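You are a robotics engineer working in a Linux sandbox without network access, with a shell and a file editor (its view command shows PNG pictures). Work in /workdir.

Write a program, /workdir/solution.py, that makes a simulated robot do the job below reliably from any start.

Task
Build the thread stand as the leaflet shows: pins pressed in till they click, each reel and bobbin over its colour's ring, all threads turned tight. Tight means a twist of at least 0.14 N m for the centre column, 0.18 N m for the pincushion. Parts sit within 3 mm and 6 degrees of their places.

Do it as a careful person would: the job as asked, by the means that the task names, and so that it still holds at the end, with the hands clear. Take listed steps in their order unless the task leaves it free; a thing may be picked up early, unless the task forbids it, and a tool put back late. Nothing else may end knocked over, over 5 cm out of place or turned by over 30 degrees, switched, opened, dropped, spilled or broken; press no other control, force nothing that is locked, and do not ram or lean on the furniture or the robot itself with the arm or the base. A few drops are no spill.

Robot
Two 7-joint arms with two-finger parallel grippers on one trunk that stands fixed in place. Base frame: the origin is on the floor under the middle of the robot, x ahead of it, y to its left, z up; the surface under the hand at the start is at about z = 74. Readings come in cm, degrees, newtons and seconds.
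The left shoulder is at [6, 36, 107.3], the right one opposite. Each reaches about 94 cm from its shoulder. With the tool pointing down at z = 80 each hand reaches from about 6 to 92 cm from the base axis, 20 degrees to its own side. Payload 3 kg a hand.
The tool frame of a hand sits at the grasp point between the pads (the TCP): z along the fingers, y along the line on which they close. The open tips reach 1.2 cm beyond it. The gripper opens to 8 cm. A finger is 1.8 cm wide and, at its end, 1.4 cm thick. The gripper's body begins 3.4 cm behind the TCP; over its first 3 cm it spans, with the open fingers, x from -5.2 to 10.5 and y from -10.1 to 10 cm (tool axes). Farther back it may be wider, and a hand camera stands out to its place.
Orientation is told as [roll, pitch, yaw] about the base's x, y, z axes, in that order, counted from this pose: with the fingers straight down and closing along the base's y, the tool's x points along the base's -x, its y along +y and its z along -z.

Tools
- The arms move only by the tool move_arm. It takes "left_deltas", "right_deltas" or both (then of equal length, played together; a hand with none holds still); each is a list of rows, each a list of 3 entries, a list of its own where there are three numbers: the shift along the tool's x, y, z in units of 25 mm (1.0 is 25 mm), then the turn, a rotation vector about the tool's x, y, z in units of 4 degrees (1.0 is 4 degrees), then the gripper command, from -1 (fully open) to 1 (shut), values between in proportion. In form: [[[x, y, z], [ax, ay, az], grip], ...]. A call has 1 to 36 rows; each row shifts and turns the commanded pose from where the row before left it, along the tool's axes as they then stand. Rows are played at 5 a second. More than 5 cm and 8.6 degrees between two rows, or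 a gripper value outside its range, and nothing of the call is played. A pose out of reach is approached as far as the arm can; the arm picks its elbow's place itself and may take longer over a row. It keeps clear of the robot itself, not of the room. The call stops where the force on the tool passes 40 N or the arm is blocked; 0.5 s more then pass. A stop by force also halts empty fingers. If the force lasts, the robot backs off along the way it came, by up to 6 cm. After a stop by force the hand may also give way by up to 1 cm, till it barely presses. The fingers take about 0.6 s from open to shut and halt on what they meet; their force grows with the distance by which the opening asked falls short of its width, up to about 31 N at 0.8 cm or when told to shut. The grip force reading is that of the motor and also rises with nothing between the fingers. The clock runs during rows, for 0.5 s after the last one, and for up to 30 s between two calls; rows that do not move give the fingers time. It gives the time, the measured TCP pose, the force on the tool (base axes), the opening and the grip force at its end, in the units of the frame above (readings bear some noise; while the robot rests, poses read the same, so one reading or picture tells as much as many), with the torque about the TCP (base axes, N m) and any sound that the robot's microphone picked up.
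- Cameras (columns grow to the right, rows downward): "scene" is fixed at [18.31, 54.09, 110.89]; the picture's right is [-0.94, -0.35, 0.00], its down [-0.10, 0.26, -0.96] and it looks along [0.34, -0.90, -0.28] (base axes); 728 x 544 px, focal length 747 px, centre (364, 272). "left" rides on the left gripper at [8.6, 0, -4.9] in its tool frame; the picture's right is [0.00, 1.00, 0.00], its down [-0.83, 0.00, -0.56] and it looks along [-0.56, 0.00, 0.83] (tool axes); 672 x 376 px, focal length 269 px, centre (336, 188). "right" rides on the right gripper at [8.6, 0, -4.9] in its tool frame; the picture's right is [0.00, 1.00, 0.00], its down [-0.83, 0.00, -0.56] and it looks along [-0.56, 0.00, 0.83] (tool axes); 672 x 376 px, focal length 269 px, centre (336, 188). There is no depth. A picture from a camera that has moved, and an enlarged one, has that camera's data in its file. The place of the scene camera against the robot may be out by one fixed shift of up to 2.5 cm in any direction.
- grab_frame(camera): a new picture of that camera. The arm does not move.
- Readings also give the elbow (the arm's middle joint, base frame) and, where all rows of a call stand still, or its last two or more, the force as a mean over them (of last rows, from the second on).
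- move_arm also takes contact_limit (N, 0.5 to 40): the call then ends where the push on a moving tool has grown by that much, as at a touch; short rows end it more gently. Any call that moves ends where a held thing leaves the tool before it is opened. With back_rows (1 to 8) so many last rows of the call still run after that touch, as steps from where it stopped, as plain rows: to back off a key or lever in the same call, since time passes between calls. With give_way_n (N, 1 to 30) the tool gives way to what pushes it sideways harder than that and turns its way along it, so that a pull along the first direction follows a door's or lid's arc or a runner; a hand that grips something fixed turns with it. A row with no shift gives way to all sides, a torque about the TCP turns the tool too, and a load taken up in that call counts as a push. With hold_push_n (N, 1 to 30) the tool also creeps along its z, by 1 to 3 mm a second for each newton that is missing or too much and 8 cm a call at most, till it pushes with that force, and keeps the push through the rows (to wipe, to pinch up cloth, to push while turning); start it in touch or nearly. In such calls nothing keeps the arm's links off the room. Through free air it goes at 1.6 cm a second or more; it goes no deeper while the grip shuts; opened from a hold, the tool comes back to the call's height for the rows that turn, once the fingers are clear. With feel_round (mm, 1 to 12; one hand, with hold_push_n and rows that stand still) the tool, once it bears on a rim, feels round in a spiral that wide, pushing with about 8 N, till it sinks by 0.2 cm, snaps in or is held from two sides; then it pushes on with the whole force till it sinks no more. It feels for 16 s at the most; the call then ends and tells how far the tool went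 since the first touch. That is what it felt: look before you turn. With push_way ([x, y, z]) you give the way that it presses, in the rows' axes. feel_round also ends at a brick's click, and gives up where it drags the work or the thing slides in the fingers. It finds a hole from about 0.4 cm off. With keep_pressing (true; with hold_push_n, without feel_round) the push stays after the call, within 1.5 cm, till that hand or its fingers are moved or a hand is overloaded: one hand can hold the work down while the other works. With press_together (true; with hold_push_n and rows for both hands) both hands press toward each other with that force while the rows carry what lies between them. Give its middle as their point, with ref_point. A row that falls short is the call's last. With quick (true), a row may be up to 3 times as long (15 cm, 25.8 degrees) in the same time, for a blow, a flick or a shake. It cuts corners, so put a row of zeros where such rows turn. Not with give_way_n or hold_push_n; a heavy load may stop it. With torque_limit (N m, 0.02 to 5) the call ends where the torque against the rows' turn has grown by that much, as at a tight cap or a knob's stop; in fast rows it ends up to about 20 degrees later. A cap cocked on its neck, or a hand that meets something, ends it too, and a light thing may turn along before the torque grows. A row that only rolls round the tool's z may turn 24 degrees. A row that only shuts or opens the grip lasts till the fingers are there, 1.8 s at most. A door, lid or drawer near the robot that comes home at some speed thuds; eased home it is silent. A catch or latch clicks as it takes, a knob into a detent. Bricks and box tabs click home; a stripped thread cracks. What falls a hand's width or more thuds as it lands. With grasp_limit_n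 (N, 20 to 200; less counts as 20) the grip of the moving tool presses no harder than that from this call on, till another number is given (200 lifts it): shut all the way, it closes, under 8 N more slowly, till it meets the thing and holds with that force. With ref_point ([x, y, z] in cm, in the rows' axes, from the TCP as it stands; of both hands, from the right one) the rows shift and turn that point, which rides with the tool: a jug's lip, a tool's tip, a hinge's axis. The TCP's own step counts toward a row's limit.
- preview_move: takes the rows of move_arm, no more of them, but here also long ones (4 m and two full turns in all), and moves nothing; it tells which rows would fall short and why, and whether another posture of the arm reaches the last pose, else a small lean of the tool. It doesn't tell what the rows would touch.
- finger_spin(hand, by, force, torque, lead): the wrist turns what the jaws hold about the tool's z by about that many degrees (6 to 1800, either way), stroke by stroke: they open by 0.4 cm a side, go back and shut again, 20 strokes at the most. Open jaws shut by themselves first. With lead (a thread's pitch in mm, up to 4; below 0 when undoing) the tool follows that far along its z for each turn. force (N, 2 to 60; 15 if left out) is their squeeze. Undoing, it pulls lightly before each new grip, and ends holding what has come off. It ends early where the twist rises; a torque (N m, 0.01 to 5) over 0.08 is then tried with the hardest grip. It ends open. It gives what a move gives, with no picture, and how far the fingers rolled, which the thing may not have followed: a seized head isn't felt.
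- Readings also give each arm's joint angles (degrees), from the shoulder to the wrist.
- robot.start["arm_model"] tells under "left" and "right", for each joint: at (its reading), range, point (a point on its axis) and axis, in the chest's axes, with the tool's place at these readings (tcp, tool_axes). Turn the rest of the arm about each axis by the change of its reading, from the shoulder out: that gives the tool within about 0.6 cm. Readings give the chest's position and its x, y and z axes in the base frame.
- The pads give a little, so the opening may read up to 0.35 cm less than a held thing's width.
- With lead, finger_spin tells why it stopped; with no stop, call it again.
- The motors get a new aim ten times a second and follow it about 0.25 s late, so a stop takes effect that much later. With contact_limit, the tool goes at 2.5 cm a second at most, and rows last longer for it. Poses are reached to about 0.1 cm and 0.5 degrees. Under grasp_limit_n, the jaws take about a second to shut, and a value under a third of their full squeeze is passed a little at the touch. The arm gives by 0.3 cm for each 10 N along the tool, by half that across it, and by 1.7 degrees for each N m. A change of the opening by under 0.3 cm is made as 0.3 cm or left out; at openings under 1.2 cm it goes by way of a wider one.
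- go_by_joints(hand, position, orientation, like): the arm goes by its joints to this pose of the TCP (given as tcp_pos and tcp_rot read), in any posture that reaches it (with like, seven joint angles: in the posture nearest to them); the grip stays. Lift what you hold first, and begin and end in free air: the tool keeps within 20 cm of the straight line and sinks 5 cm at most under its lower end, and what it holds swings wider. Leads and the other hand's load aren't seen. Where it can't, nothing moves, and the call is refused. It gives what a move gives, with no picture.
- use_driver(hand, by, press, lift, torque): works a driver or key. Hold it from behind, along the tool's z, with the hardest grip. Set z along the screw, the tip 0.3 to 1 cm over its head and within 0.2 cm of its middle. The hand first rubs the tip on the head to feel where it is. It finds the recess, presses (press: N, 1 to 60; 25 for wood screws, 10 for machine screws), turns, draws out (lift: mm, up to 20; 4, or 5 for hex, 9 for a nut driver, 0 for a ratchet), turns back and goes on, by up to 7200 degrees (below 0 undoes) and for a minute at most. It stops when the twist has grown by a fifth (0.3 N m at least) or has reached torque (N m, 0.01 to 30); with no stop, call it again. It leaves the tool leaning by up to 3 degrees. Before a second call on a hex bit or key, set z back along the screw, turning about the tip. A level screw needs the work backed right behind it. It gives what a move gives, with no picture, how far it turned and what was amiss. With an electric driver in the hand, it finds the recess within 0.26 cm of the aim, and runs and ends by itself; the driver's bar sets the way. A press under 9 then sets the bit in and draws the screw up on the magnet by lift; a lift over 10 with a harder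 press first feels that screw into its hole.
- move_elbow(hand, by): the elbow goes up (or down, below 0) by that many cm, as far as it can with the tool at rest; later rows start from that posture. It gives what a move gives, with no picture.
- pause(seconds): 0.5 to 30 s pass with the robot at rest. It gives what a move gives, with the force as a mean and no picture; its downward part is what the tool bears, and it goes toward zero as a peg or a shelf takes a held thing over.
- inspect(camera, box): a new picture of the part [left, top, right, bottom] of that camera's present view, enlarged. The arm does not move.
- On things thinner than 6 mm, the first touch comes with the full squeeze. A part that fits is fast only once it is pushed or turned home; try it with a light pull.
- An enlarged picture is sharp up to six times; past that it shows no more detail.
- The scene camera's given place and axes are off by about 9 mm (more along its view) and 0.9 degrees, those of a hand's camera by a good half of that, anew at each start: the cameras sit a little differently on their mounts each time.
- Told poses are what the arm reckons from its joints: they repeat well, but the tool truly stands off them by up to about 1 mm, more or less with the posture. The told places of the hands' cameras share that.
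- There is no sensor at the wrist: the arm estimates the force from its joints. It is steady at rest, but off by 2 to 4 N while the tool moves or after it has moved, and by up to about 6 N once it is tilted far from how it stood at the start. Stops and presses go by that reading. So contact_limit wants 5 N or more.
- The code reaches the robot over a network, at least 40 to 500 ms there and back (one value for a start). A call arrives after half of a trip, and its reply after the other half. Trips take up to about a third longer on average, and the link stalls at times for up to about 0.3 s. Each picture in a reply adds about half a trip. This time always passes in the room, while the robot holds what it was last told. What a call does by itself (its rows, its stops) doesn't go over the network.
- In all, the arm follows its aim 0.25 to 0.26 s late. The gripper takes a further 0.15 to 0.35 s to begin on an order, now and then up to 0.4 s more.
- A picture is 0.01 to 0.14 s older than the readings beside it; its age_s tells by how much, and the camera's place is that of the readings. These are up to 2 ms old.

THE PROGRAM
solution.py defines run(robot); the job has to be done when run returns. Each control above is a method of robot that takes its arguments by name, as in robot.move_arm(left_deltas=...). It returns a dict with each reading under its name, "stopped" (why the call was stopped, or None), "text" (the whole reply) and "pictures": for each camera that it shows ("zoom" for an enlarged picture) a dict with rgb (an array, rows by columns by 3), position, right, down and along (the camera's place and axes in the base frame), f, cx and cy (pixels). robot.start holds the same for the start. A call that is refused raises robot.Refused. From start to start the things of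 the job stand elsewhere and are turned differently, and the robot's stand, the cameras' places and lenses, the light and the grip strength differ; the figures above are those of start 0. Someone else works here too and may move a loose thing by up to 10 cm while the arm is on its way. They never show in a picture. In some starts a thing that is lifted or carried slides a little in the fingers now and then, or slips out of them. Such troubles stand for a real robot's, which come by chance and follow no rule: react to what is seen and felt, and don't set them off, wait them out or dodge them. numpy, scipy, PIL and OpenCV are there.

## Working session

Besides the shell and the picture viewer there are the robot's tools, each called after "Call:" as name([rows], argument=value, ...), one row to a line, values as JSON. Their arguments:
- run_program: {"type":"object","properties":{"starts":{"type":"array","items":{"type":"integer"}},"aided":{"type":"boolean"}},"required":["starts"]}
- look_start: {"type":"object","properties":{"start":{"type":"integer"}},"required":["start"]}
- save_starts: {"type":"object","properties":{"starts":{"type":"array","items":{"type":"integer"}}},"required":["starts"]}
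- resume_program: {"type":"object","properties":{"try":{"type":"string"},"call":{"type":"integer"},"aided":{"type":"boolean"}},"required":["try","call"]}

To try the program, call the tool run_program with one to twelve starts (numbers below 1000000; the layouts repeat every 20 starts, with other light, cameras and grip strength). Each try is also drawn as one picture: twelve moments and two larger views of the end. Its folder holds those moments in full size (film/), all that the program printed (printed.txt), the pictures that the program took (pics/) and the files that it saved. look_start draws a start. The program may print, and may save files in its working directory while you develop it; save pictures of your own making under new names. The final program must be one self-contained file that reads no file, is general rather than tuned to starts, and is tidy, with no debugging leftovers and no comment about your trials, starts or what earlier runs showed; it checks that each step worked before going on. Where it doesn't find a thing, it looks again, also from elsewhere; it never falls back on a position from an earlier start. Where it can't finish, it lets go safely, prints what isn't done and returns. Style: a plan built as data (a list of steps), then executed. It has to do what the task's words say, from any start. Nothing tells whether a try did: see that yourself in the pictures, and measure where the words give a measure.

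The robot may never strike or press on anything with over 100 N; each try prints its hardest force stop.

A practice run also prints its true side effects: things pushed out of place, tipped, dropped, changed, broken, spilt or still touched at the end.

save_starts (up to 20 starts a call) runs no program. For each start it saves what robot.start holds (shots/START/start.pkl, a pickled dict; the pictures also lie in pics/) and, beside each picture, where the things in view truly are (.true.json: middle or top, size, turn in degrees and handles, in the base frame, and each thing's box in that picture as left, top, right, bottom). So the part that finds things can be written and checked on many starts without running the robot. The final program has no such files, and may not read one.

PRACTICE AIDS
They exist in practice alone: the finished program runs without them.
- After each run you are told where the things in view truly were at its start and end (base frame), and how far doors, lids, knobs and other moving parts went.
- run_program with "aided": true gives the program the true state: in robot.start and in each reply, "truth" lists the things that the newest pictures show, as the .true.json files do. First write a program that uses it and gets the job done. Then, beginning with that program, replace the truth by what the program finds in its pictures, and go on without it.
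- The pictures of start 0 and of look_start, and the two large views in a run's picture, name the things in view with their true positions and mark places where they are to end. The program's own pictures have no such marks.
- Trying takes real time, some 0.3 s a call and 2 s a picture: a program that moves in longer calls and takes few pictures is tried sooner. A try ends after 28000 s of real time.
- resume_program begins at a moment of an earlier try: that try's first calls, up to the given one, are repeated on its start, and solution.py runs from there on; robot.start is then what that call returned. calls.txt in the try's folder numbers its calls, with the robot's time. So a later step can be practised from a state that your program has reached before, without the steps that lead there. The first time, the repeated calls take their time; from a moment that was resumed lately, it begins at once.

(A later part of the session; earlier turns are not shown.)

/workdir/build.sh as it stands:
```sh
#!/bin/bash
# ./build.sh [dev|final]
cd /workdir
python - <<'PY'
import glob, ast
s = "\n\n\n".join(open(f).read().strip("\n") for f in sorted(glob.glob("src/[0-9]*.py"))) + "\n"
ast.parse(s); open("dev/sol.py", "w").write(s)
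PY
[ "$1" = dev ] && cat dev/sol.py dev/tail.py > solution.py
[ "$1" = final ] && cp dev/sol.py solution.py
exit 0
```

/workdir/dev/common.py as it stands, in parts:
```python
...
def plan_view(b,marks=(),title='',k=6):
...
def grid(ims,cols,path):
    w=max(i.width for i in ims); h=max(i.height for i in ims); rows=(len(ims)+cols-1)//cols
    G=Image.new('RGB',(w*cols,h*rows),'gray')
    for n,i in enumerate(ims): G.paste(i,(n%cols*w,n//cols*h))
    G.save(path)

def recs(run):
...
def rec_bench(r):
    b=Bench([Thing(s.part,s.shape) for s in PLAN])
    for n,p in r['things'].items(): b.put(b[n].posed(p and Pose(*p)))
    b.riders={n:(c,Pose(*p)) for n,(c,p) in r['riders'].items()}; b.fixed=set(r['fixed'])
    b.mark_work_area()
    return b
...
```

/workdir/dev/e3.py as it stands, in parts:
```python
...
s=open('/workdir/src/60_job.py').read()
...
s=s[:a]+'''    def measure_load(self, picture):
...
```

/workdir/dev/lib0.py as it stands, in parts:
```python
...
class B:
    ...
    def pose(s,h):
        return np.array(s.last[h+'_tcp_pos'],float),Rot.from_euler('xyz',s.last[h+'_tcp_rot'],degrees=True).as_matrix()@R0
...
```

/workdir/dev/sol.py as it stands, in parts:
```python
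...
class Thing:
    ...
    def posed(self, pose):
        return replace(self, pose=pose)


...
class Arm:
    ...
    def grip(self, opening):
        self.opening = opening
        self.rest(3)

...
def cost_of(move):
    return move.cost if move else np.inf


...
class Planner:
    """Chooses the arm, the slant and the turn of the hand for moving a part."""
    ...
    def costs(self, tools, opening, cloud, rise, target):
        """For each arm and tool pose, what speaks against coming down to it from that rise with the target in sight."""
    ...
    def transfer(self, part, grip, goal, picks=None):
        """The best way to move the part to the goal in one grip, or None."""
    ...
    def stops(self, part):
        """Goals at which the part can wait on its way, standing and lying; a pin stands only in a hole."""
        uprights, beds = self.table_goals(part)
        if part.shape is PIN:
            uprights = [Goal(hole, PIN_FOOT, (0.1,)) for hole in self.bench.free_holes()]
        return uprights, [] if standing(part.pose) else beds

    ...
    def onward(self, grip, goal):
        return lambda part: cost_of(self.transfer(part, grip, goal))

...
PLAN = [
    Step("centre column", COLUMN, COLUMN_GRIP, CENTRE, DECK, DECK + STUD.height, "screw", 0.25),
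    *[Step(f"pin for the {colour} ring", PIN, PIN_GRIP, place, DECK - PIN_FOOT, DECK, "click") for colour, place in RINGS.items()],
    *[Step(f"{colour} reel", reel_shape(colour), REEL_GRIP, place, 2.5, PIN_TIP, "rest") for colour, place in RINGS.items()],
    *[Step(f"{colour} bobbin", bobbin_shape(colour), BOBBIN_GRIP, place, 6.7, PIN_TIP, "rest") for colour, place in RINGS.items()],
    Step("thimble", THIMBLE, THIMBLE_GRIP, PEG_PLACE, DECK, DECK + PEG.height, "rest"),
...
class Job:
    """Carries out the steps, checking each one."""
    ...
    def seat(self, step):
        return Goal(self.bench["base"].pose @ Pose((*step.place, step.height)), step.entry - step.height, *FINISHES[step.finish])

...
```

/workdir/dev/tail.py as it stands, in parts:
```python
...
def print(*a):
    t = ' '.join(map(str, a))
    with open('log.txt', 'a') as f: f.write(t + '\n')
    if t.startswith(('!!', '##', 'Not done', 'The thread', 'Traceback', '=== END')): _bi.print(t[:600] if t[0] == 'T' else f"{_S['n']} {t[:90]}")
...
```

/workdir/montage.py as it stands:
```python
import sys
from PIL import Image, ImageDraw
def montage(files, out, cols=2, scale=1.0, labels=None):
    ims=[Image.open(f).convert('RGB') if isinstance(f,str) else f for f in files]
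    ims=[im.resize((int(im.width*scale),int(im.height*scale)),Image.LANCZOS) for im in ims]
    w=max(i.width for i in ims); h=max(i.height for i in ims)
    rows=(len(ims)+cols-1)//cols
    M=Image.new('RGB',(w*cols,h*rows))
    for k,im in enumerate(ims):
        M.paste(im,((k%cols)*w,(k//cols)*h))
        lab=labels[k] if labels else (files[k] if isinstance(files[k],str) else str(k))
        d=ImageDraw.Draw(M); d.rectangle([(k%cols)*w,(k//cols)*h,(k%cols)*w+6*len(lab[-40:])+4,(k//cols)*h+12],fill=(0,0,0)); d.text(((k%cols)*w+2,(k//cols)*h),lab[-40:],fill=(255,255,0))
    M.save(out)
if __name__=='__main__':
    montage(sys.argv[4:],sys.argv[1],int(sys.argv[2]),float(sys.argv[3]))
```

```bash
cd /workdir && sed -n 140,372p src/10_shapes.py; cat src/20_vision.py
```

```text
def following(pose, old, new):
    """The pose, moved along with the foot and the axis of a round part from its old pose to the new one."""
    rotation = spin(unit(np.cross(old.axis, new.axis)) * angle_between(old.axis, new.axis))
    return pose.turned(rotation, old.origin).shifted(new.origin - old.origin)


def joined(poses):
    poses = list(poses)
    return Pose(np.concatenate([pose.origin.reshape(-1, 3) for pose in poses]),
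                np.concatenate([pose.frame.reshape(-1, 3, 3) for pose in poses]))


# ---------------------------------------------------------------- shapes

# What a camera sees of a shape: points on its edges, and spots on faces of a known colour.
Marks = namedtuple("Marks", "points tangents weights spots colours")


class Solid:
    """A shape that is known by points on its surface, about that spacing apart."""

    def __init__(self, skin, spacing):
        self.skin, self.spacing = skin, spacing
        self.middle = (skin.min(0) + skin.max(0)) / 2
        self.size = length(skin - self.middle).max()


class Turned(Solid):
    """A solid of revolution about z, standing on z = 0.

    The outline runs up the outside as (radius, height, whether the face that follows has the colour).
    """

    def __init__(self, colour, outline, reversible=False):
        self.colour, self.reversible = colour, reversible
        self.corners, self.painted = np.array(outline, float)[:, :2], np.array(outline)[:, 2] > 0
        self.radius, self.height = self.corners.max(0)
        self.hub_height = self.corners[self.corners[:, 0] < 1, 1].max()
        sides = np.roll(self.corners, -1, 0) - self.corners
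        self.normals = unit(sides[:, ::-1] * [1, -1])
        section = np.zeros((int(self.height * 50) + 4, int(self.radius * 50) + 4), np.uint8)
        cv2.fillPoly(section, [np.round(self.corners * 50 + [0, 1]).astype(np.int32)], 1)
        self.section, self.known = cv2.erode(section, np.ones((3, 3), np.uint8)), {}
        skin = np.vstack([circle(r, z, 4 * int(r * 3) + 4) for start, side in zip(self.corners, sides)
                          for r, z in start + np.outer(spread(0, length(side), 0.5), unit(side))])
        super().__init__(skin[np.unique(np.round(skin / 0.25), axis=0, return_index=True)[1]], 0.55)
        self.middle = self.height / 2 * UP
        leans = turn("y", np.arange(80, 100, 0.5))
        self.lying = leans[((self.skin.mean(0) - self.skin) @ leans[:, 2].T).max(0).argmin()]

    def hides(self, points, eye):
        """Whether the solid itself stands between its points and the eye."""
        rays = points[:, None] + unit(eye - points)[:, None] * np.arange(0.08, 2 * self.size, 0.06)[:, None]
        rows = np.clip(np.round(rays[..., 2] * 50 + 1), 0, len(self.section) - 1)
        columns = np.clip(np.round(length(rays[..., :2]) * 50), 0, self.section.shape[1] - 1)
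        return self.section[rows.astype(int), columns.astype(int)].any(1)

    def facing(self, face, points, eye):
        return dot(self.normals[face, 0] * unit(points * LEVEL) + self.normals[face, 1] * UP, unit(eye - points))

    def edges(self, eye, spacing):
        """Rims and side lines as seen from an eye in the x-z plane, each as points, tangents and weights."""
        for face, (start, end) in enumerate(zip(self.corners, np.roll(self.corners, -1, 0))):
            if start[0] > 0:
                rim = circle(*start, int(2 * np.pi * start[0] / spacing) + 6)
                before, after = self.facing(face - 1, rim, eye) > 0, self.facing(face, rim, eye) > 0
                crease = 0.4 * (self.normals[face - 1] @ self.normals[face] < 0.75)
                inner = 1.0 if self.painted[face - 1] != self.painted[face] else crease
                yield rim, unit(np.cross(UP, rim)), np.where(before != after, 1.0, (before & after) * inner)
            outward, upward = self.normals[face]
            grazing = (start[0] * outward - upward * (eye[2] - start[1])) / (outward * eye[0] + 1e-9)
            count = int(length(end - start) / spacing + 0.5)
            if abs(grazing) < 1 and start[0] + end[0] > 0 and count:
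                stations = start + np.outer((np.arange(count) + 0.5) / count, end - start)
                for sign in (1, -1):
                    plane = np.array([[grazing, sign * np.sqrt(1 - grazing ** 2), 0], UP])
                    yield stations @ plane, np.tile(unit((end - start) @ plane), (count, 1)), np.ones(count)

    def spots(self, eye):
        """A dozen points, spread evenly over what the eye sees of the coloured faces."""
        places, areas = [np.zeros((0, 3))], [np.zeros(0)]
        for face in np.flatnonzero(self.painted):
            start, end = self.corners[face], self.corners[(face + 1) % len(self.corners)]
            count = int(length(end - start) / 0.6) + 1
            for station in start + np.outer((np.arange(count) + 0.5) / count, end - start):
                places.append(circle(*station, 23))
                cosine = self.facing(face, places[-1], eye)
                areas.append(station[0] * length(end - start) / count * cosine * (cosine > 0.3))
        places = np.vstack(places)
        total = np.cumsum(np.concatenate(areas) * ~self.hides(places, eye))
        return places[np.searchsorted(total, (np.arange(12) + 0.5) / 12 * total[-1])] if total.any() else places[:0]

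    def marks_from(self, eye, spacing):
        points, tangents, weights = map(np.concatenate, zip(*self.edges(eye, spacing)))
        keep = np.flatnonzero(weights)
        keep, spots = keep[~self.hides(points[keep], eye)], self.spots(eye)
        return Marks(points[keep], tangents[keep], weights[keep], spots, np.full(len(spots), self.colour, object))

    def marks(self, pose, eye, spacing):
        """The marks that the eye sees at this pose, in the pose's own axes."""
        eye = pose.inverse().at(eye)
        back = turn("z", -bearing(eye))
        marks = self.marks_from(back @ eye, spacing)
        return marks._replace(points=marks.points @ back, tangents=marks.tangents @ back, spots=marks.spots @ back)

    def grouped_marks(self, poses, eye):
        """For many poses: (indices, frames, marks) for each group that is seen from about the same side."""
        eyes = poses.inverse().at(eye) - self.middle
        frames = poses.frame @ turn("z", bearing(eyes))
        codes = (np.minimum(angle_between(eyes, UP), 179) // 7.5
                 + 100 * np.round(2 * np.log2(np.maximum(length(eyes), 2 * self.size)))).astype(int)
        for code in np.unique(codes):
            if code not in self.known:
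                offset = turn("y", (code % 100 + 0.5) * 7.5) @ UP * 2 ** (code // 100 / 2)
                self.known[code] = self.marks_from(self.middle + offset, max(0.2, 0.18 * np.sqrt(self.radius * self.size)))
            members = np.flatnonzero(codes == code)
            yield members, frames[members], self.known[code]


class Board(Solid):
    """A shape that is found by the flat pattern on its face."""

    def __init__(self, strokes, spots, skin, spacing):
        super().__init__(skin, spacing)
        points = np.vstack([stroke[1:-1] for stroke in strokes])
        tangents = np.vstack([unit(stroke[2:] - stroke[:-2]) for stroke in strokes])
        places, colours = zip(*spots)
        self.pattern = Marks(points, tangents, np.ones(len(points)), np.array(places, float), np.array(colours, object))

    def marks(self, pose, eye, spacing):
        return self.pattern

    def grouped_marks(self, poses, eye):
        yield np.arange(len(poses)), poses.frame, self.pattern


def line(start, end, spacing):
    return np.linspace(start, end, int(length(np.subtract(end, start)) / spacing) + 3)


def loop(centre, radius, count):
    return (np.array(centre) + circle(radius, 0, count))[np.arange(-1, count + 1) % count]


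def reel_shape(colour):
    return Turned(colour, [(0.43, 0, 0), (0.87, 0, 1), (1.36, 0, 0), (1.6, 0, 0), (1.6, 0.3, 0), (1.54, 0.3, 1),
                           (1.54, 3.9, 0), (1.6, 3.9, 0), (1.6, 4.2, 0), (1.36, 4.2, 1), (0.87, 4.2, 0), (0.43, 4.2, 0)],
                  reversible=True)


def bobbin_shape(colour):
    return Turned(colour, [(0.41, 0, 0), (0.57, 0, 1), (0.9, 0, 0), (1.05, 0, 0), (1.05, 0.08, 0), (0.98, 0.08, 1),
                           (0.98, 1.1, 0), (1.05, 1.1, 0), (1.05, 1.18, 0), (0.9, 1.18, 1), (0.57, 1.18, 0), (0.41, 1.18, 0)],
                  reversible=True)


COLUMN = Turned("wood", [(0, 1, 0), (0.45, 1, 0), (0.45, 0, 1), (1.6, 0, 1), (1.6, 0.8, 1), (1.2, 1.5, 1), (1.2, 7, 1),
                         (1.6, 7.7, 1), (1.6, 8.5, 1), (0.4, 8.5, 0), (0.4, 10.05, 0), (0.3, 10.2, 0), (0, 10.2, 0)])
PIN = Turned("grey", [(0, 0, 0), (0.2, 0, 0), (0.25, 0.06, 0), (0.25, 1, 0), (0.8, 1, 0), (0.8, 1.3, 1),
                      (0.25, 1.3, 1), (0.25, 7.2, 0), (0.08, 7.6, 0), (0, 7.6, 0)])
THIMBLE = Turned("brass", [(0, 2, 0), (0.6, 1.8, 0), (0.76, 0, 1), (0.9, 0, 1), (0.9, 0.2, 1), (0.73, 1.85, 1),
                           (0.5, 2.2, 1), (0, 2.2, 0)])
DISH = Turned("walnut", [(0.46, 0, 1), (4.4, 0, 1), (4.8, 0.45, 1), (4.8, 1.8, 1), (4.4, 1.8, 1), (4.4, 0.8, 1),
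                         (4.0, 0.5, 1), (0.46, 0.5, 0)])
CUSHION = Turned("pink", [(0, 1, 0), (0.45, 1, 0), (0.45, 0, 0), (1.4, 0, 0), (1.4, 1.6, 0), (2.1, 2, 0), (2.1, 3.1, 0),
                          (1.9, 3.1, 1), (2.05, 3.7, 1), (1.8, 4.4, 1), (1.15, 4.9, 1), (0, 5, 0)])
STUD = Turned(None, [(0, 0, 0), (0.4, 0, 0), (0.4, 1.25, 0), (0.3, 1.4, 0), (0, 1.4, 0)])
PEG = Turned("wood", [(0, 0, 1), (0.58, 0, 1), (0.58, 1.1, 1), (0.4, 1.5, 1), (0, 1.5, 0)])

# Places on the base and on the pin rack, in their own frames, whose origins lie on the table.
DECK = 2.2
RINGS = {"green": (6.2, -3.6), "blue": (6.2, 3.6), "yellow": (-6.2, 3.6), "red": (-6.2, -3.6)}
CENTRE, PEG_PLACE = (0, 0), (0, -4.7)
RACK_TOP = 1.6
RACK_HOLES = [(0, y) for y in (-7.5, -2.5, 2.5, 7.5)]
PIN_FOOT = 1.0


def base_shape():
    strokes = [loop((*place, DECK), radius, count) for place in RINGS.values() for radius, count in ((2.15, 41), (1.19, 23))]
    spots = [(spot + (*place, 0), colour) for colour, place in RINGS.items() for spot in circle(1.7, DECK, 4)]
    skin = box_skin(((-9.5, 9.5), (-6.6, 6.6), (0, DECK)), 0.8)
    return Board(strokes, spots, skin[length(np.maximum(np.abs(skin[:, :2]) - [7.3, 4.4], 0)) < 2.5], 0.8)


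def rack_shape():
    strokes = [loop((*hole, RACK_TOP + 0.3), 0.8, 11) for hole in RACK_HOLES]
    strokes += [line((x, -9.4, RACK_TOP), (x, 9.4, RACK_TOP), 0.8) for x in (-1.5, 1.5)]
    strokes += [line((-1.4, y, RACK_TOP), (1.4, y, RACK_TOP), 0.4) for y in (-9.5, 9.5)]
    spots = [((x, y, RACK_TOP), "wood") for x in (-0.9, 0.9) for y in (-9, -5, 0, 5, 9)]
    return Board(strokes, spots, box_skin(((-1.5, 1.5), (-9.5, 9.5), (0, RACK_TOP)), 0.8), 0.8)


def leaflet_shape():
    """The leaning leaflet; its origin is under the middle of its lower edge, and x points behind it."""
    def at(across, up):
        return np.array([up * np.sin(np.radians(30)), across, up * np.cos(np.radians(30))])

    strokes = [line(at(-20.5, up), at(20.5, up), 1.2) for up in (0.8, 1.6, 10.3, 19)]
    strokes += [line(at(across, 1.6), at(across, 20), 0.8) for across in (-21, -20, 0, 20, 21)]
    strokes += [line(at(across, 2.5), at(across, 8.2), 0.5) for across in (-14.8, -5)]
    spots = [(at(across, up), "grey") for across in (-18, -2, 2, 18) for up in (2.5, 7)]
    spots += [(at(across, 5.3), "walnut") for across in (-14, -13, -7, -6)]
    return Board(strokes, spots, np.array([at(*place) for place in lattice(spread(-21, 21, 1), spread(0, 30.5, 1))]), 1)


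BASE, RACK, LEAFLET = base_shape(), rack_shape(), leaflet_shape()

# The next job on the bench begins beyond the rack's left end: flat things first, then tall ones.
NEXT_JOB = Solid(np.vstack([box_skin(((-18, 6), (17.5, 28), (0, 2.6)), 1.5), box_skin(((-18, 8), (28, 45), (0, 16)), 1.5),
                            box_skin(((24, 40), (18, 45), (0, 27)), 1.5)]), 1.5)


@dataclass(frozen=True, eq=False)
class Thing:
    """A shape at a pose; the pose is None while the thing's whereabouts are unknown."""
    name: str
    shape: Solid
    pose: Pose = None

    @property
    def centre(self):
        return self.pose.at(self.shape.middle)

    @property
    def skin(self):
        return self.pose.at(self.shape.skin)

    def posed(self, pose):
        return replace(self, pose=pose)


# ---------------------------------------------------------------- pictures

# Colour: middle and half width of its hues, and the range of its saturation.
PAINT = {"red": (4, 11, 0.42, 1), "yellow": (48, 9, 0.52, 1), "green": (118, 42, 0.24, 1),
         "blue": (230, 25, 0.22, 1), "pink": (334, 18, 0.33, 1), "brass": (38, 7, 0.70, 1),
         "wood": (34, 8, 0.36, 0.70), "walnut": (19, 8, 0.40, 0.85), "grey": (0, 180, 0, 0.27)}
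TABLE_TINT = np.array([1.13, 1.0, 0.76])

# How well a pose matches the pictures, in its edges and in its colours, and how much of it they show.
# Edges count in full only where ENOUGH of them are shown.
Match = namedtuple("Match", "edges colour shown")
ENOUGH = 0.7


class Picture:
    """One picture with its camera, corrected by the mount's error (a shift and a turn in camera axes)."""

    def __init__(self, shot, mount, balance, fingers):
        self.raw, self.fingers = np.asarray(shot["rgb"], np.uint8), fingers
        self.size = np.array(self.raw.shape[1::-1])
        axes = np.column_stack([shot["right"], shot["down"], shot["along"]])
        self.told = Pose(shot["position"], Rotation.from_matrix(axes).as_matrix())
        self.focal, self.centre = shot["f"], np.array([shot["cx"], shot["cy"]]) - 0.5
        self.remount(mount)
        self.rebalance(balance)
        self.cover([])

    def remount(self, mount):
        camera = self.told @ Pose(mount[:3], spin(mount[3:]))
        self.eye, self.axes = camera.origin, camera.frame

    def rebalance(self, balance):
        self.rgb, self.cache = cv2.GaussianBlur(self.raw * np.float32(balance), (0, 0), 0.7), {}

    def project(self, points):
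        local = (points - self.eye) @ self.axes
        return self.centre + self.focal * local[..., :2] / np.maximum(local[..., 2:], 0.5), local[..., 2]

    def cover(self, things):
        """Notes, at half size, how far off the surfaces are that hide whatever lies behind them."""
        self.layers, self.nearest = {None: np.full(self.size[::-1] // 2 + 1, np.inf, np.float32)}, {}
        for thing in [*things, self.fingers]:
            pixels, depths = self.project(thing.skin)
            widths = thing.shape.spacing * self.focal / np.maximum(depths, 2)
            near = (depths > 2) & (np.abs(pixels - self.size / 2) < self.size / 2 + widths[:, None] / 2).all(1)
            if near.any():
                layer = self.layers[None].copy()
                columns, rows = (np.clip(pixels[near], 0, self.size) / 2).astype(int).T
                np.minimum.at(layer, (rows, columns), depths[near] + thing.shape.spacing)
                width = int(np.percentile(widths[near], 90) / 4) * 2 + 3
                self.layers[thing.name] = cv2.erode(layer, np.ones((width, width), np.uint8))

    def cells(self, pixels, depths, name):
        """The flat indices of these pixels, and whether a point of the named thing can be seen there."""
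        if name not in self.nearest:
            nearest = np.min([layer for key, layer in self.layers.items() if key != name], 0)
            self.nearest = {name: nearest.repeat(2, 0).repeat(2, 1)[:self.size[1], :self.size[0]].ravel()}
        across, down = pixels[..., 0], pixels[..., 1]
        inside = (across > 2) & (down > 2) & (across < self.size[0] - 3) & (down < self.size[1] - 3) & (depths > 1)
        index = ((down + 0.5).astype(np.int32) * int(self.size[0]) + (across + 0.5).astype(np.int32)) * inside
        return index, inside & (depths < self.nearest[name][index])

    def shows(self, points, name):
        return self.cells(*self.project(points), name)[1]

    def likeness(self, colour):
        """How much each pixel looks like the colour, from 0 to 1."""
        if colour not in self.cache:
            hue, saturation, value = cv2.split(cv2.cvtColor(self.rgb / 255, cv2.COLOR_RGB2HSV))
            middle, width, low, high = PAINT[colour]
            self.cache[colour] = np.float16(ramp(np.abs(wrapped(hue - middle)), width + 6, width) * ramp(value, 0.03, 0.08)
                                            * ramp(saturation, low - 0.12, low) * ramp(saturation, high + 0.12, high)).ravel()
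        return self.cache[colour]

    def grain(self, blur):
        """The direction of the edge at each pixel as a doubled angle; its length tells how clear the edge is."""
        level = round(2 * np.log2(max(blur, 0.7)))
        if level not in self.cache:
            sigma = 2 ** (level / 2)
            red, green, blue = cv2.split(np.log(cv2.GaussianBlur(self.rgb, (0, 0), 0.5 * sigma) + 20))
            channels = cv2.merge([(red + green + blue) / 3, 2 * (red - green), 1.5 * (green - blue)])
            across, down = (cv2.Scharr(channels, -1, *order, scale=1 / 32) for order in ((1, 0), (0, 1)))
            xx, yy, xy = (cv2.GaussianBlur(dot(a, b), (0, 0), 0.8 * sigma)
                          for a, b in ((across, across), (down, down), (across, down)))
            energy = xx + yy + 4 * np.median(xx + yy) + (0.012 / sigma) ** 2
            self.cache[level] = np.float16([(yy - xx) / energy, -2 * xy / energy]).reshape(2, -1)
        return self.cache[level]

    def nearest_edges(self, pixels, normals, reach):
        """For each pixel, the offset along its normal to the strongest edge within reach, and how clear that is."""
        offsets = np.arange(-np.ceil(reach) - 1.5, np.ceil(reach) + 1.6, 0.5)
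        places = pixels[:, None] + normals[:, None] * offsets[:, None]
        tangents = (normals[:, ::-1] * [1, -1])[:, None]
        profile = np.mean([[map_coordinates(channel, (places + side * tangents).T[::-1], order=1, mode="nearest")
                            for channel in cv2.split(self.rgb)] for side in (-1, 0, 1)], 0).T
        strength, offsets = length(profile[:, 4:] - profile[:, :-4]), offsets[3:-3]
        left, peak, right = strength[:, :-2], strength[:, 1:-1], strength[:, 2:]
        worth = peak * ((peak >= left) & (peak > right)) / (1 + (offsets / reach) ** 2)
        best = np.arange(len(pixels)), worth.argmax(1)
        shift = 0.25 * (left[best] - right[best]) / np.minimum(left[best] - 2 * peak[best] + right[best], -1e-6)
        return offsets[best[1]] + np.clip(shift, -0.5, 0.5), ramp(worth[best], 2, 12)


def rate(thing, poses, pictures, coarseness, most=400):
    """The Match of the thing at each pose, using at most so many of its edge points."""
    shape, sums = thing.shape, np.zeros((4, len(poses)))
    centres = poses.at(shape.middle)
    for picture in pictures:
        pixels, depths = picture.project(centres)
        margin = picture.focal * shape.size / np.maximum(depths[:, None], 1)
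        near = np.flatnonzero((depths > 3) & ((pixels > -margin) & (pixels < picture.size + margin)).all(1))
        if len(near):
            cosine, sine = np.float32(picture.grain(0.35 * coarseness * picture.focal / np.median(depths[near])))
        for first in range(0, len(near), 200000 // most):
            chunk = near[first:first + 200000 // most]
            for members, frames, marks in shape.grouped_marks(poses[chunk], picture.eye):
                rows, some = chunk[members], slice(None, None, len(marks.points) // most + 1)
                into = np.float32(frames.swapaxes(1, 2) @ picture.axes)
                start = np.float32((poses.origin[rows] - picture.eye) @ picture.axes)[:, None]
                local = np.float32(np.vstack([marks.spots, marks.points[some]])) @ into + start
                flat = local[..., :2] / np.maximum(local[..., 2:], 0.5)
                index, seen = picture.cells(np.float32(picture.centre) + picture.focal * flat, local[..., 2], thing.name)
                count = len(marks.spots)
                for spot, colour in enumerate(marks.colours):
                    sums[0, rows] += picture.likeness(colour)[index[:, spot]] * seen[:, spot] / count
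                    sums[1, rows] += seen[:, spot] / count
                index, seen, tangents = index[:, count:], seen[:, count:], np.float32(marks.tangents[some]) @ into
                dx, dy = np.moveaxis(tangents[..., :2] - flat[:, count:] * tangents[..., 2:], -1, 0)
                agree = ((dx * dx - dy * dy) * cosine[index] + 2 * dx * dy * sine[index]) / (dx * dx + dy * dy + 1e-6)
                weights = marks.weights[some] / marks.weights[some].sum()
                sums[2, rows] += (agree * seen) @ weights
                sums[3, rows] += seen @ weights
    if shape is PIN:
        sums[:2, standing(poses)] = 0  # Upright steel mirrors the table, so its colour tells nothing.
    if shape is DISH:
        sums[0] = 0.5 * (sums[0] + sums[1])  # Its varnish may mirror a lamp.
    return Match(sums[2] / np.maximum(sums[3], min(ENOUGH * len(pictures) ** 0.7, 2)), (sums[0] + 0.05) / (sums[1] + 0.05), sums[3])


def judge(thing, pictures):
    return Match(*(value[0] for value in rate(thing, thing.pose[None], pictures, 0.1)))


def merit(match):
    return match.edges * (0.3 + 0.7 * match.colour)


def edge_misses(thing, picture, reach):
    """Pairs the thing's edges with those in the picture; gives a function that measures the misses at any pose."""
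    scale = picture.focal / max(length(thing.centre - picture.eye), 4)
    marks = thing.shape.marks(thing.pose, picture.eye, np.clip(4 / scale, 0.08, 0.3))
    seen = picture.shows(thing.pose.at(marks.points), thing.name)
    points = marks.points[seen]
    pixels = picture.project(thing.pose.at(points))[0]
    tangents = picture.project(thing.pose.at(points + 0.01 * marks.tangents[seen]))[0] - pixels
    normals, reach = unit(tangents[:, ::-1] * [1, -1]), max(1.5, reach * scale)
    offsets, clear = picture.nearest_edges(pixels, normals, reach)
    goals, weights = pixels + normals * offsets[:, None], np.sqrt(clear * marks.weights[seen])

    def misses(pose):
        miss = dot(picture.project(pose.at(points))[0] - goals, normals) / max(0.5, 0.3 * reach)
        return weights * np.sign(miss) * np.sqrt(np.log1p(miss * miss))

    return misses


def ways(along, about=(0, 0, 0)):
    """The motions, along and about the room's axes, that a fit may make; each is as large as is to be expected."""
    rows = np.diag(np.concatenate([along, about]).astype(float))
    return rows[rows.any(1)]


def nudge(thing, motion):
    """The pose that shifts the thing, and turns it about its centre, by this motion."""
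    return Pose(thing.centre + motion[:3], spin(motion[3:])) @ Pose(-thing.centre)


def fit(thing, pictures, freedom, reaches=(0.25, 0.12, 0.06), riders=()):
    """The thing, moved in the ways of its freedom till its edges and its riders' lie on those in the pictures."""
    amounts = np.zeros(len(freedom))
    for reach in reaches:
        motion = nudge(thing, amounts @ freedom)
        pairs = [(member.pose, edge_misses(member.posed(motion @ member.pose), picture, reach))
                 for member in (thing, *riders) for picture in pictures]

        def all_misses(trial):
            moved = nudge(thing, trial @ freedom)
            return np.concatenate([trial] + [misses(moved @ pose) for pose, misses in pairs])

        amounts = least_squares(all_misses, amounts, max_nfev=12).x
    return thing.posed(nudge(thing, amounts @ freedom) @ thing.pose)


def climb(thing, poses, pictures, coarseness, freedom):
    """The poses after a few steps each, in the ways of the freedom, towards a better match."""
    def stepped(motions):
        return poses.turned(spin(motions[..., 3:]), poses.at(thing.shape.middle)).shifted(motions[..., :3])

    for size in (0.7, 0.5, 0.3):
        steps = freedom * size * coarseness / freedom[:, :3].max()
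        merits = np.array([merit(rate(thing, stepped(step), pictures, (0.4 + size) * coarseness, 100))
                           for step in (0 * steps[0], *steps, *-steps)])
        ahead, behind = np.split(merits[1:] - merits[0], 2)
        amounts = (ahead - behind) / np.maximum(-2 * (ahead + behind), np.abs(ahead - behind) + 0.01)
        poses = stepped(amounts.T @ steps)
    return poses


def search(thing, batches, pictures, coarseness, freedom, finalists=4):
    """The thing at the best pose of all the batches, refined, with its merit; the poses lie about that coarseness apart."""
    def best_of(poses, keep, blur, most):
        if len(poses) <= keep:
            return poses
        return poses[np.argsort(-merit(rate(thing, poses, pictures, blur * coarseness, most)))[:keep]]

    poses = joined(best_of(batch, 1500, 1.5, 12) for batch in batches)
    poses = best_of(best_of(poses, 3000, 1.3, 30), 200, 1, 100)
    if not len(poses):
        return thing, 0.0
    if len(freedom) > 4:
        poses, coarseness = climb(thing, poses, pictures, coarseness, freedom), 0.6 * coarseness
    merits, centres = merit(rate(thing, poses, pictures, coarseness)), poses.at(thing.shape.middle)
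    results = [(thing, 0.0)]
    while len(results) <= finalists and merits.max() > max(0.1, 0.5 * max(score for _, score in results)):
        best = merits.argmax()
        rough = thing.posed(poses[best])
        showing = [picture for picture in pictures if picture.shows(rough.skin, thing.name).any()]
        found = fit(rough, showing, freedom, (coarseness, 0.5 * coarseness, 0.2 * coarseness, 0.05))
        results.append((found, merit(judge(found, pictures))))
        alike = np.einsum("nij,ij->n", poses.frame, poses.frame[best]) > 2.6
        merits[alike & (length(centres - centres[best]) < max(2.5 * coarseness, 0.7))] = 0
    return max(results, key=lambda result: result[1])


def resting(shape, places, frames, floor):
    """Poses with each frame, and the shape's middle over each place, that rest on a floor of this height."""
    frames = np.reshape(frames, (-1, 3, 3))
    offsets = -(frames @ shape.middle)
    offsets[:, 2] = floor - (shape.skin @ frames[:, 2].T).min(0)
    origins = np.column_stack([places, np.zeros(len(places))])[:, None] + offsets
    return Pose(origins.reshape(-1, 3), np.tile(frames, (len(places), 1, 1)))


def around(centre, reach, spacing):
    places = lattice(*[spread(-reach, reach, spacing)] * 2)
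    return centre[:2] + places[length(places) <= reach]


def shifts(reach, spacing):
    """Level shifts of up to that reach, as poses."""
    return Pose(np.insert(around(np.zeros(3), reach, spacing), 2, 0, 1))


def calibrate(base, pictures):
    """The mount error of the camera that took these pictures of the base, and the base where it truly is."""
    rings = [(*place, DECK) for place in RINGS.values()]
    freedom = ways((2, 2, 0.02), (0, 0, 20))
    sightings = []
    for picture in pictures:
        poses = [resting(BASE, around(base.centre, 3.5, 0.4), base.pose.frame @ turn("z", [-4, 0, 4]), TABLE + rise)
                 for rise in (-1.4, -0.7, 0, 0.7, 1.4)]
        seen, score = search(base, poses, [picture], 0.5, ways((0.5, 0.5, 0.5), (0, 0, 5)), finalists=2)
        if score > 0.3:
            sightings.append((picture, picture.project(seen.pose.at(rings))[0]))
    if len(sightings) < 3:
        raise Trouble("too few pictures show the base's rings")

    def apply(trial):
        for picture in pictures:
            picture.remount(0.5 * trial[:6])
        return nudge(base, trial[6:] @ freedom) @ base.pose

    def ring_misses(trial):
        centres = apply(trial).at(rings)
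        return np.concatenate([trial] + [(picture.project(centres)[0] - pixels).ravel() for picture, pixels in sightings])

    values = least_squares(ring_misses, np.zeros(10), loss="soft_l1").x
    for reach in (0.25, 0.12, 0.06):
        moved = base.posed(apply(values))
        pairs = [edge_misses(moved, picture, reach) for picture, _ in sightings]

        def all_misses(trial):
            pose = apply(trial)
            return np.concatenate([trial] + [0.5 * misses(pose) for misses in pairs])

        values = least_squares(all_misses, values, max_nfev=20).x
    return 0.5 * values[:6], base.posed(apply(values))


def colour_balance(base, pictures):
    """The gains for red, green and blue that take the camera's cast out of the table round the base."""
    points = np.vstack([circle(radius, TABLE, 60) for radius in (13, 15, 17)]) + base.centre * LEVEL
    samples = []
    for picture in pictures:
        index, seen = picture.cells(*picture.project(points), "table")
        samples.append(picture.raw.reshape(-1, 3)[index[seen]] + 1.0)
    samples = np.vstack(samples)
    return np.clip(TABLE_TINT / np.median(samples / samples[:, 1:2], 0), 0.85, 1.18)
```

```bash
cd /workdir && cp -r src old/src_ctx9 && ./build.sh && cat dev/t47.py | head -20 && cat > dev/t70.py <<'E'
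from common import *
from t47 import R, tilt
np.set_printoptions(precision=1,suppress=True,linewidth=220)
def state(run,after,tag='pick'):
    RR=recs(run); n=[k for k in sorted(RR) if k>after][0]; return RR[n]
def planner_for(b):
    job=Job(R); job.bench=b; pl=job.planner=Planner(b,job.arms,job.planner.grips)
    for a in job.arms: a.aim=a.pose=a.home
    return job,pl
if __name__=='__main__':
  ims=[]
  for run,n,name in (('038_start12',220,'yellow reel'),('038_start14',242,'blue reel'),('038_start16',275,'red reel')):
    RR=recs(run)
    r=[RR[k] for k in sorted(RR) if k>n and RR[k]['things'][name] is not None][0]
    b=rec_bench(r); job,pl=planner_for(b); part=b[name]
    step=[s for s in PLAN if s.part==name][0]
    picks=pl.picks(part,step.grip)
    print(run,r['n'],part.centre,part.pose.axis,len(picks),[(p.slant,round(p.costs.min(),1),p.grip.top is None) for p in picks])
    ups,beds=pl.stops(part); print(' spots',[u.pose.origin[:2] for u in ups],len(beds))
    print(' to ups',[round(cost_of(pl.transfer(part,step.grip,u,picks)),1) for u in ups])
    print(' onward',[round(pl.onward(step.grip,job.seat(step))(part.posed(u.pose)),1) for u in ups])
    ims.append(plan_view(b,[u.pose.origin for u in ups]+[part.centre],run))
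  grid(ims,3,'/workdir/pics/a.png')
E
cd dev && time python t70.py
```

```text
# planner on fallen pins
from common import *
from t43 import case
np.set_printoptions(precision=1,suppress=True,linewidth=220)
class R: start=pickle.load(open('/workdir/shots/0/start.pkl','rb'))
def tilt(t): return np.degrees(np.arctan2(t.frame[2, 0], -t.frame[2, 2]))
def chain_plan(b,step):
    job=Job(R); job.bench=b; pl=Planner(b,job.arms,job.planner.grips); msg=''
    for k in range(7):
        t0=time.time(); goal=job.seat(step); t=pl.next_move(b[step.part],goal)
        if not t: return msg+' FAIL (%.0fs)'%(time.time()-t0)
        if isinstance(t,Shove): msg+=f' | SHOVE {t.arm.side[0]} c{t.cost:.1f} {t.end.origin-t.start.origin} z{t.start.height:.1f} tilt{tilt(t.start):.0f} ({time.time()-t0:.0f}s)'; b.put(t.part); continue
        where='seat' if t.goal is goal else ('bed' if not standing(t.goal.pose) else 'deck' if b.over_deck(t.goal.pose.origin) else 'up')
        load=t.pick.inverse()@t.part.pose
        msg+=f' | {"" if t.part.name==step.part else t.part.name+" "}{t.arm.side[0]} c{t.cost:.1f} tilt{tilt(t.pick):.0f} roll{roll_of(t.pick):.0f} sl{angle_between(load.axis,-UP):.0f}{' PINCH' if t.grip.top is None else ''} ->{where} ({time.time()-t0:.0f}s)'
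        if t.goal is goal: return msg
        b.put(t.part.posed(t.goal.pose))
    return msg+' LOOP'
if __name__=='__main__':
  for c in pickle.load(open('pins.pkl','rb'))[int(sys.argv[1])::2]:
038_start12 230 [58.9  0.6 75.6] [-0.8 -0.5  0. ] 88 [(-45, np.float64(7.7), False), (-55, np.float64(7.5), False), (65, np.float64(7.7), False), (-65, np.float64(7.4), False), (78, np.float64(7.4), False), (-78, np.float64(7.4), False), (90, np.float64(1.0), False), (-90, np.float64(1.2), False), (105, np.float64(1.1), False), (-105, np.float64(3.2), False), (120, np.float64(1.9), False), (-45, np.float64(7.8), False), (-55, np.float64(7.7), False), (65, np.float64(7.7), False), (-65, np.float64(7.7), False), (78, np.float64(3.2), False), (-78, np.float64(3.7), False), (90, np.float64(1.4), False), (-90, np.float64(1.6), False), (105, np.float64(1.4), False), (-105, np.float64(2.2), False), (120, np.float64(1.8), False), (135, np.float64(9.0), False), (-45, np.float64(8.5), False), (-55, np.float64(8.1), False), (65, np.float64(8.3), False), (-65, np.float64(8.3), False), (78, np.float64(8.2), False), (-78, np.float64(8.2), False), (90, np.float64(1.9), False), (-90, np.float64(2.1), False), (105, np.float64(2.0), False), (-105, np.float64(2.9), False), (120, np.float64(2.2), False), (-45, np.float64(8.4), False), (-55, np.float64(8.8), False), (65, np.float64(8.4), False), (-65, np.float64(8.4), False), (78, np.float64(3.8), False), (-78, np.float64(3.8), False), (90, np.float64(2.1), False), (-90, np.float64(2.3), False), (105, np.float64(2.2), False), (-105, np.float64(2.6), False), (120, np.float64(2.3), False), (135, np.float64(9.8), False), (-65, np.float64(3.9), False), (78, np.float64(3.8), False), (-78, np.float64(3.6), False), (90, np.float64(3.7), False), (-90, np.float64(3.5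), False), (120, np.float64(9.1), False), (-45, np.float64(9.6), False), (-55, np.float64(3.4), False), (-65, np.float64(3.1), False), (78, np.float64(3.4), False), (-78, np.float64(3.3), False), (90, np.float64(4.0), False), (-90, np.float64(3.9), False), (105, np.float64(4.9), False), (-105, np.float64(4.9), False), (135, np.float64(9.5), False), (-55, np.float64(2.6), False), (-65, np.float64(2.1), False), (78, np.float64(2.1), False), (-78, np.float64(2.0), False), (90, np.float64(2.1), False), (-90, np.float64(1.9), False), (105, np.float64(8.2), False), (-105, np.float64(8.2), False), (120, np.float64(8.2), False), (135, np.float64(8.5), False), (-45, np.float64(9.8), False), (-55, np.float64(2.5), False), (-65, np.float64(2.2), False), (78, np.float64(2.3), False), (-78, np.float64(2.2), False), (90, np.float64(2.3), False), (-90, np.float64(2.1), False), (105, np.float64(5.0), False), (-105, np.float64(5.0), False), (120, np.float64(8.6), False), (-120, np.float64(10.0), False), (135, np.float64(8.4), False), (90, np.float64(3.0), True), (90, np.float64(2.8), True), (90, np.float64(4.5), True), (90, np.float64(4.4), True)]
 spots [array([56.2, -5.4]), array([ 73.2, -20.3]), array([ 60.4, -23.2]), array([ 56.2, -12.8]), array([ 71.8, -12.8]), array([ 67.5, -24.7]), array([70.4, -5.4]), array([ 50.5, -23.2])] 26
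 to ups [inf, inf, inf, inf, inf, inf, inf, inf]
 onward [np.float64(2.4), np.float64(2.5), np.float64(2.6), np.float64(2.5), np.float64(2.5), np.float64(2.8), np.float64(2.5), np.float64(2.6)]
038_start14 252 [ 80.  -20.1  75.6] [ 0.5 -0.8  0. ] 5 [(-78, np.float64(3.1), False), (78, np.float64(3.1), False), (-78, np.float64(3.1), False), (90, np.float64(4.2), True), (90, np.float64(5.8), True)]
 spots [array([ 82.2, -19.8]), array([ 79.2, -33.1]), array([64.4, -9.4]), array([ 80.7, -12.3]), array([ 55.5, -25.7]), array([ 59.9, -15.3]), array([ 76.2, -40.5]), array([ 65.9, -40.5])] 32
 to ups [inf, inf, inf, inf, inf, inf, inf, inf]
 onward [np.float64(2.6), np.float64(2.7), np.float64(2.4), np.float64(2.7), np.float64(2.5), np.float64(2.5), np.float64(2.5), np.float64(2.6)]
038_start16 277 [ 69.6 -31.6  75.6] [-1.   0.2  0. ] 41 [(90, np.float64(2.3), False), (-90, np.float64(1.4), False), (105, np.float64(1.3), False), (120, np.float64(1.7), False), (78, np.float64(3.1), False), (-78, np.float64(2.7), False), (90, np.float64(2.5), False), (-90, np.float64(1.6), False), (105, np.float64(1.6), False), (120, np.float64(1.9), False), (90, np.float64(2.4), False), (-90, np.float64(2.6), False), (105, np.float64(1.1), False), (78, np.float64(3.5), False), (-78, np.float64(2.8), False), (90, np.float64(2.7), False), (-90, np.float64(2.7), False), (105, np.float64(1.5), False), (120, np.float64(4.4), False), (-78, np.float64(0.9), False), (-90, np.float64(1.3), False), (-65, np.float64(3.7), False), (-78, np.float64(1.2), False), (90, np.float64(4.2), False), (-90, np.float64(1.6), False), (105, np.float64(2.8), False), (-105, np.float64(3.3), False), (-65, np.float64(1.8), False), (-78, np.float64(1.3), False), (90, np.float64(2.6), False), (-90, np.float64(2.4), False), (-65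, np.float64(2.1), False), (-78, np.float64(1.6), False), (90, np.float64(2.7), False), (-90, np.float64(2.7), False), (105, np.float64(2.9), False), (-105, np.float64(3.8), False), (90, np.float64(4.2), True), (90, np.float64(3.9), True), (90, np.float64(5.6), True), (90, np.float64(4.8), True)]
 spots [array([ 68.2, -34.2]), array([ 50.6, -41.6]), array([ 68.2, -41.6]), array([ 43.2, -38.6]), array([ 44.7, -47.4])] 18
 to ups [inf, inf, inf, inf, inf]
 onward [np.float64(2.6), np.float64(2.9), np.float64(2.6), np.float64(3.2), np.float64(2.9)]
real	0m22.771s
user	0m16.726s
sys	0m0.226s
```

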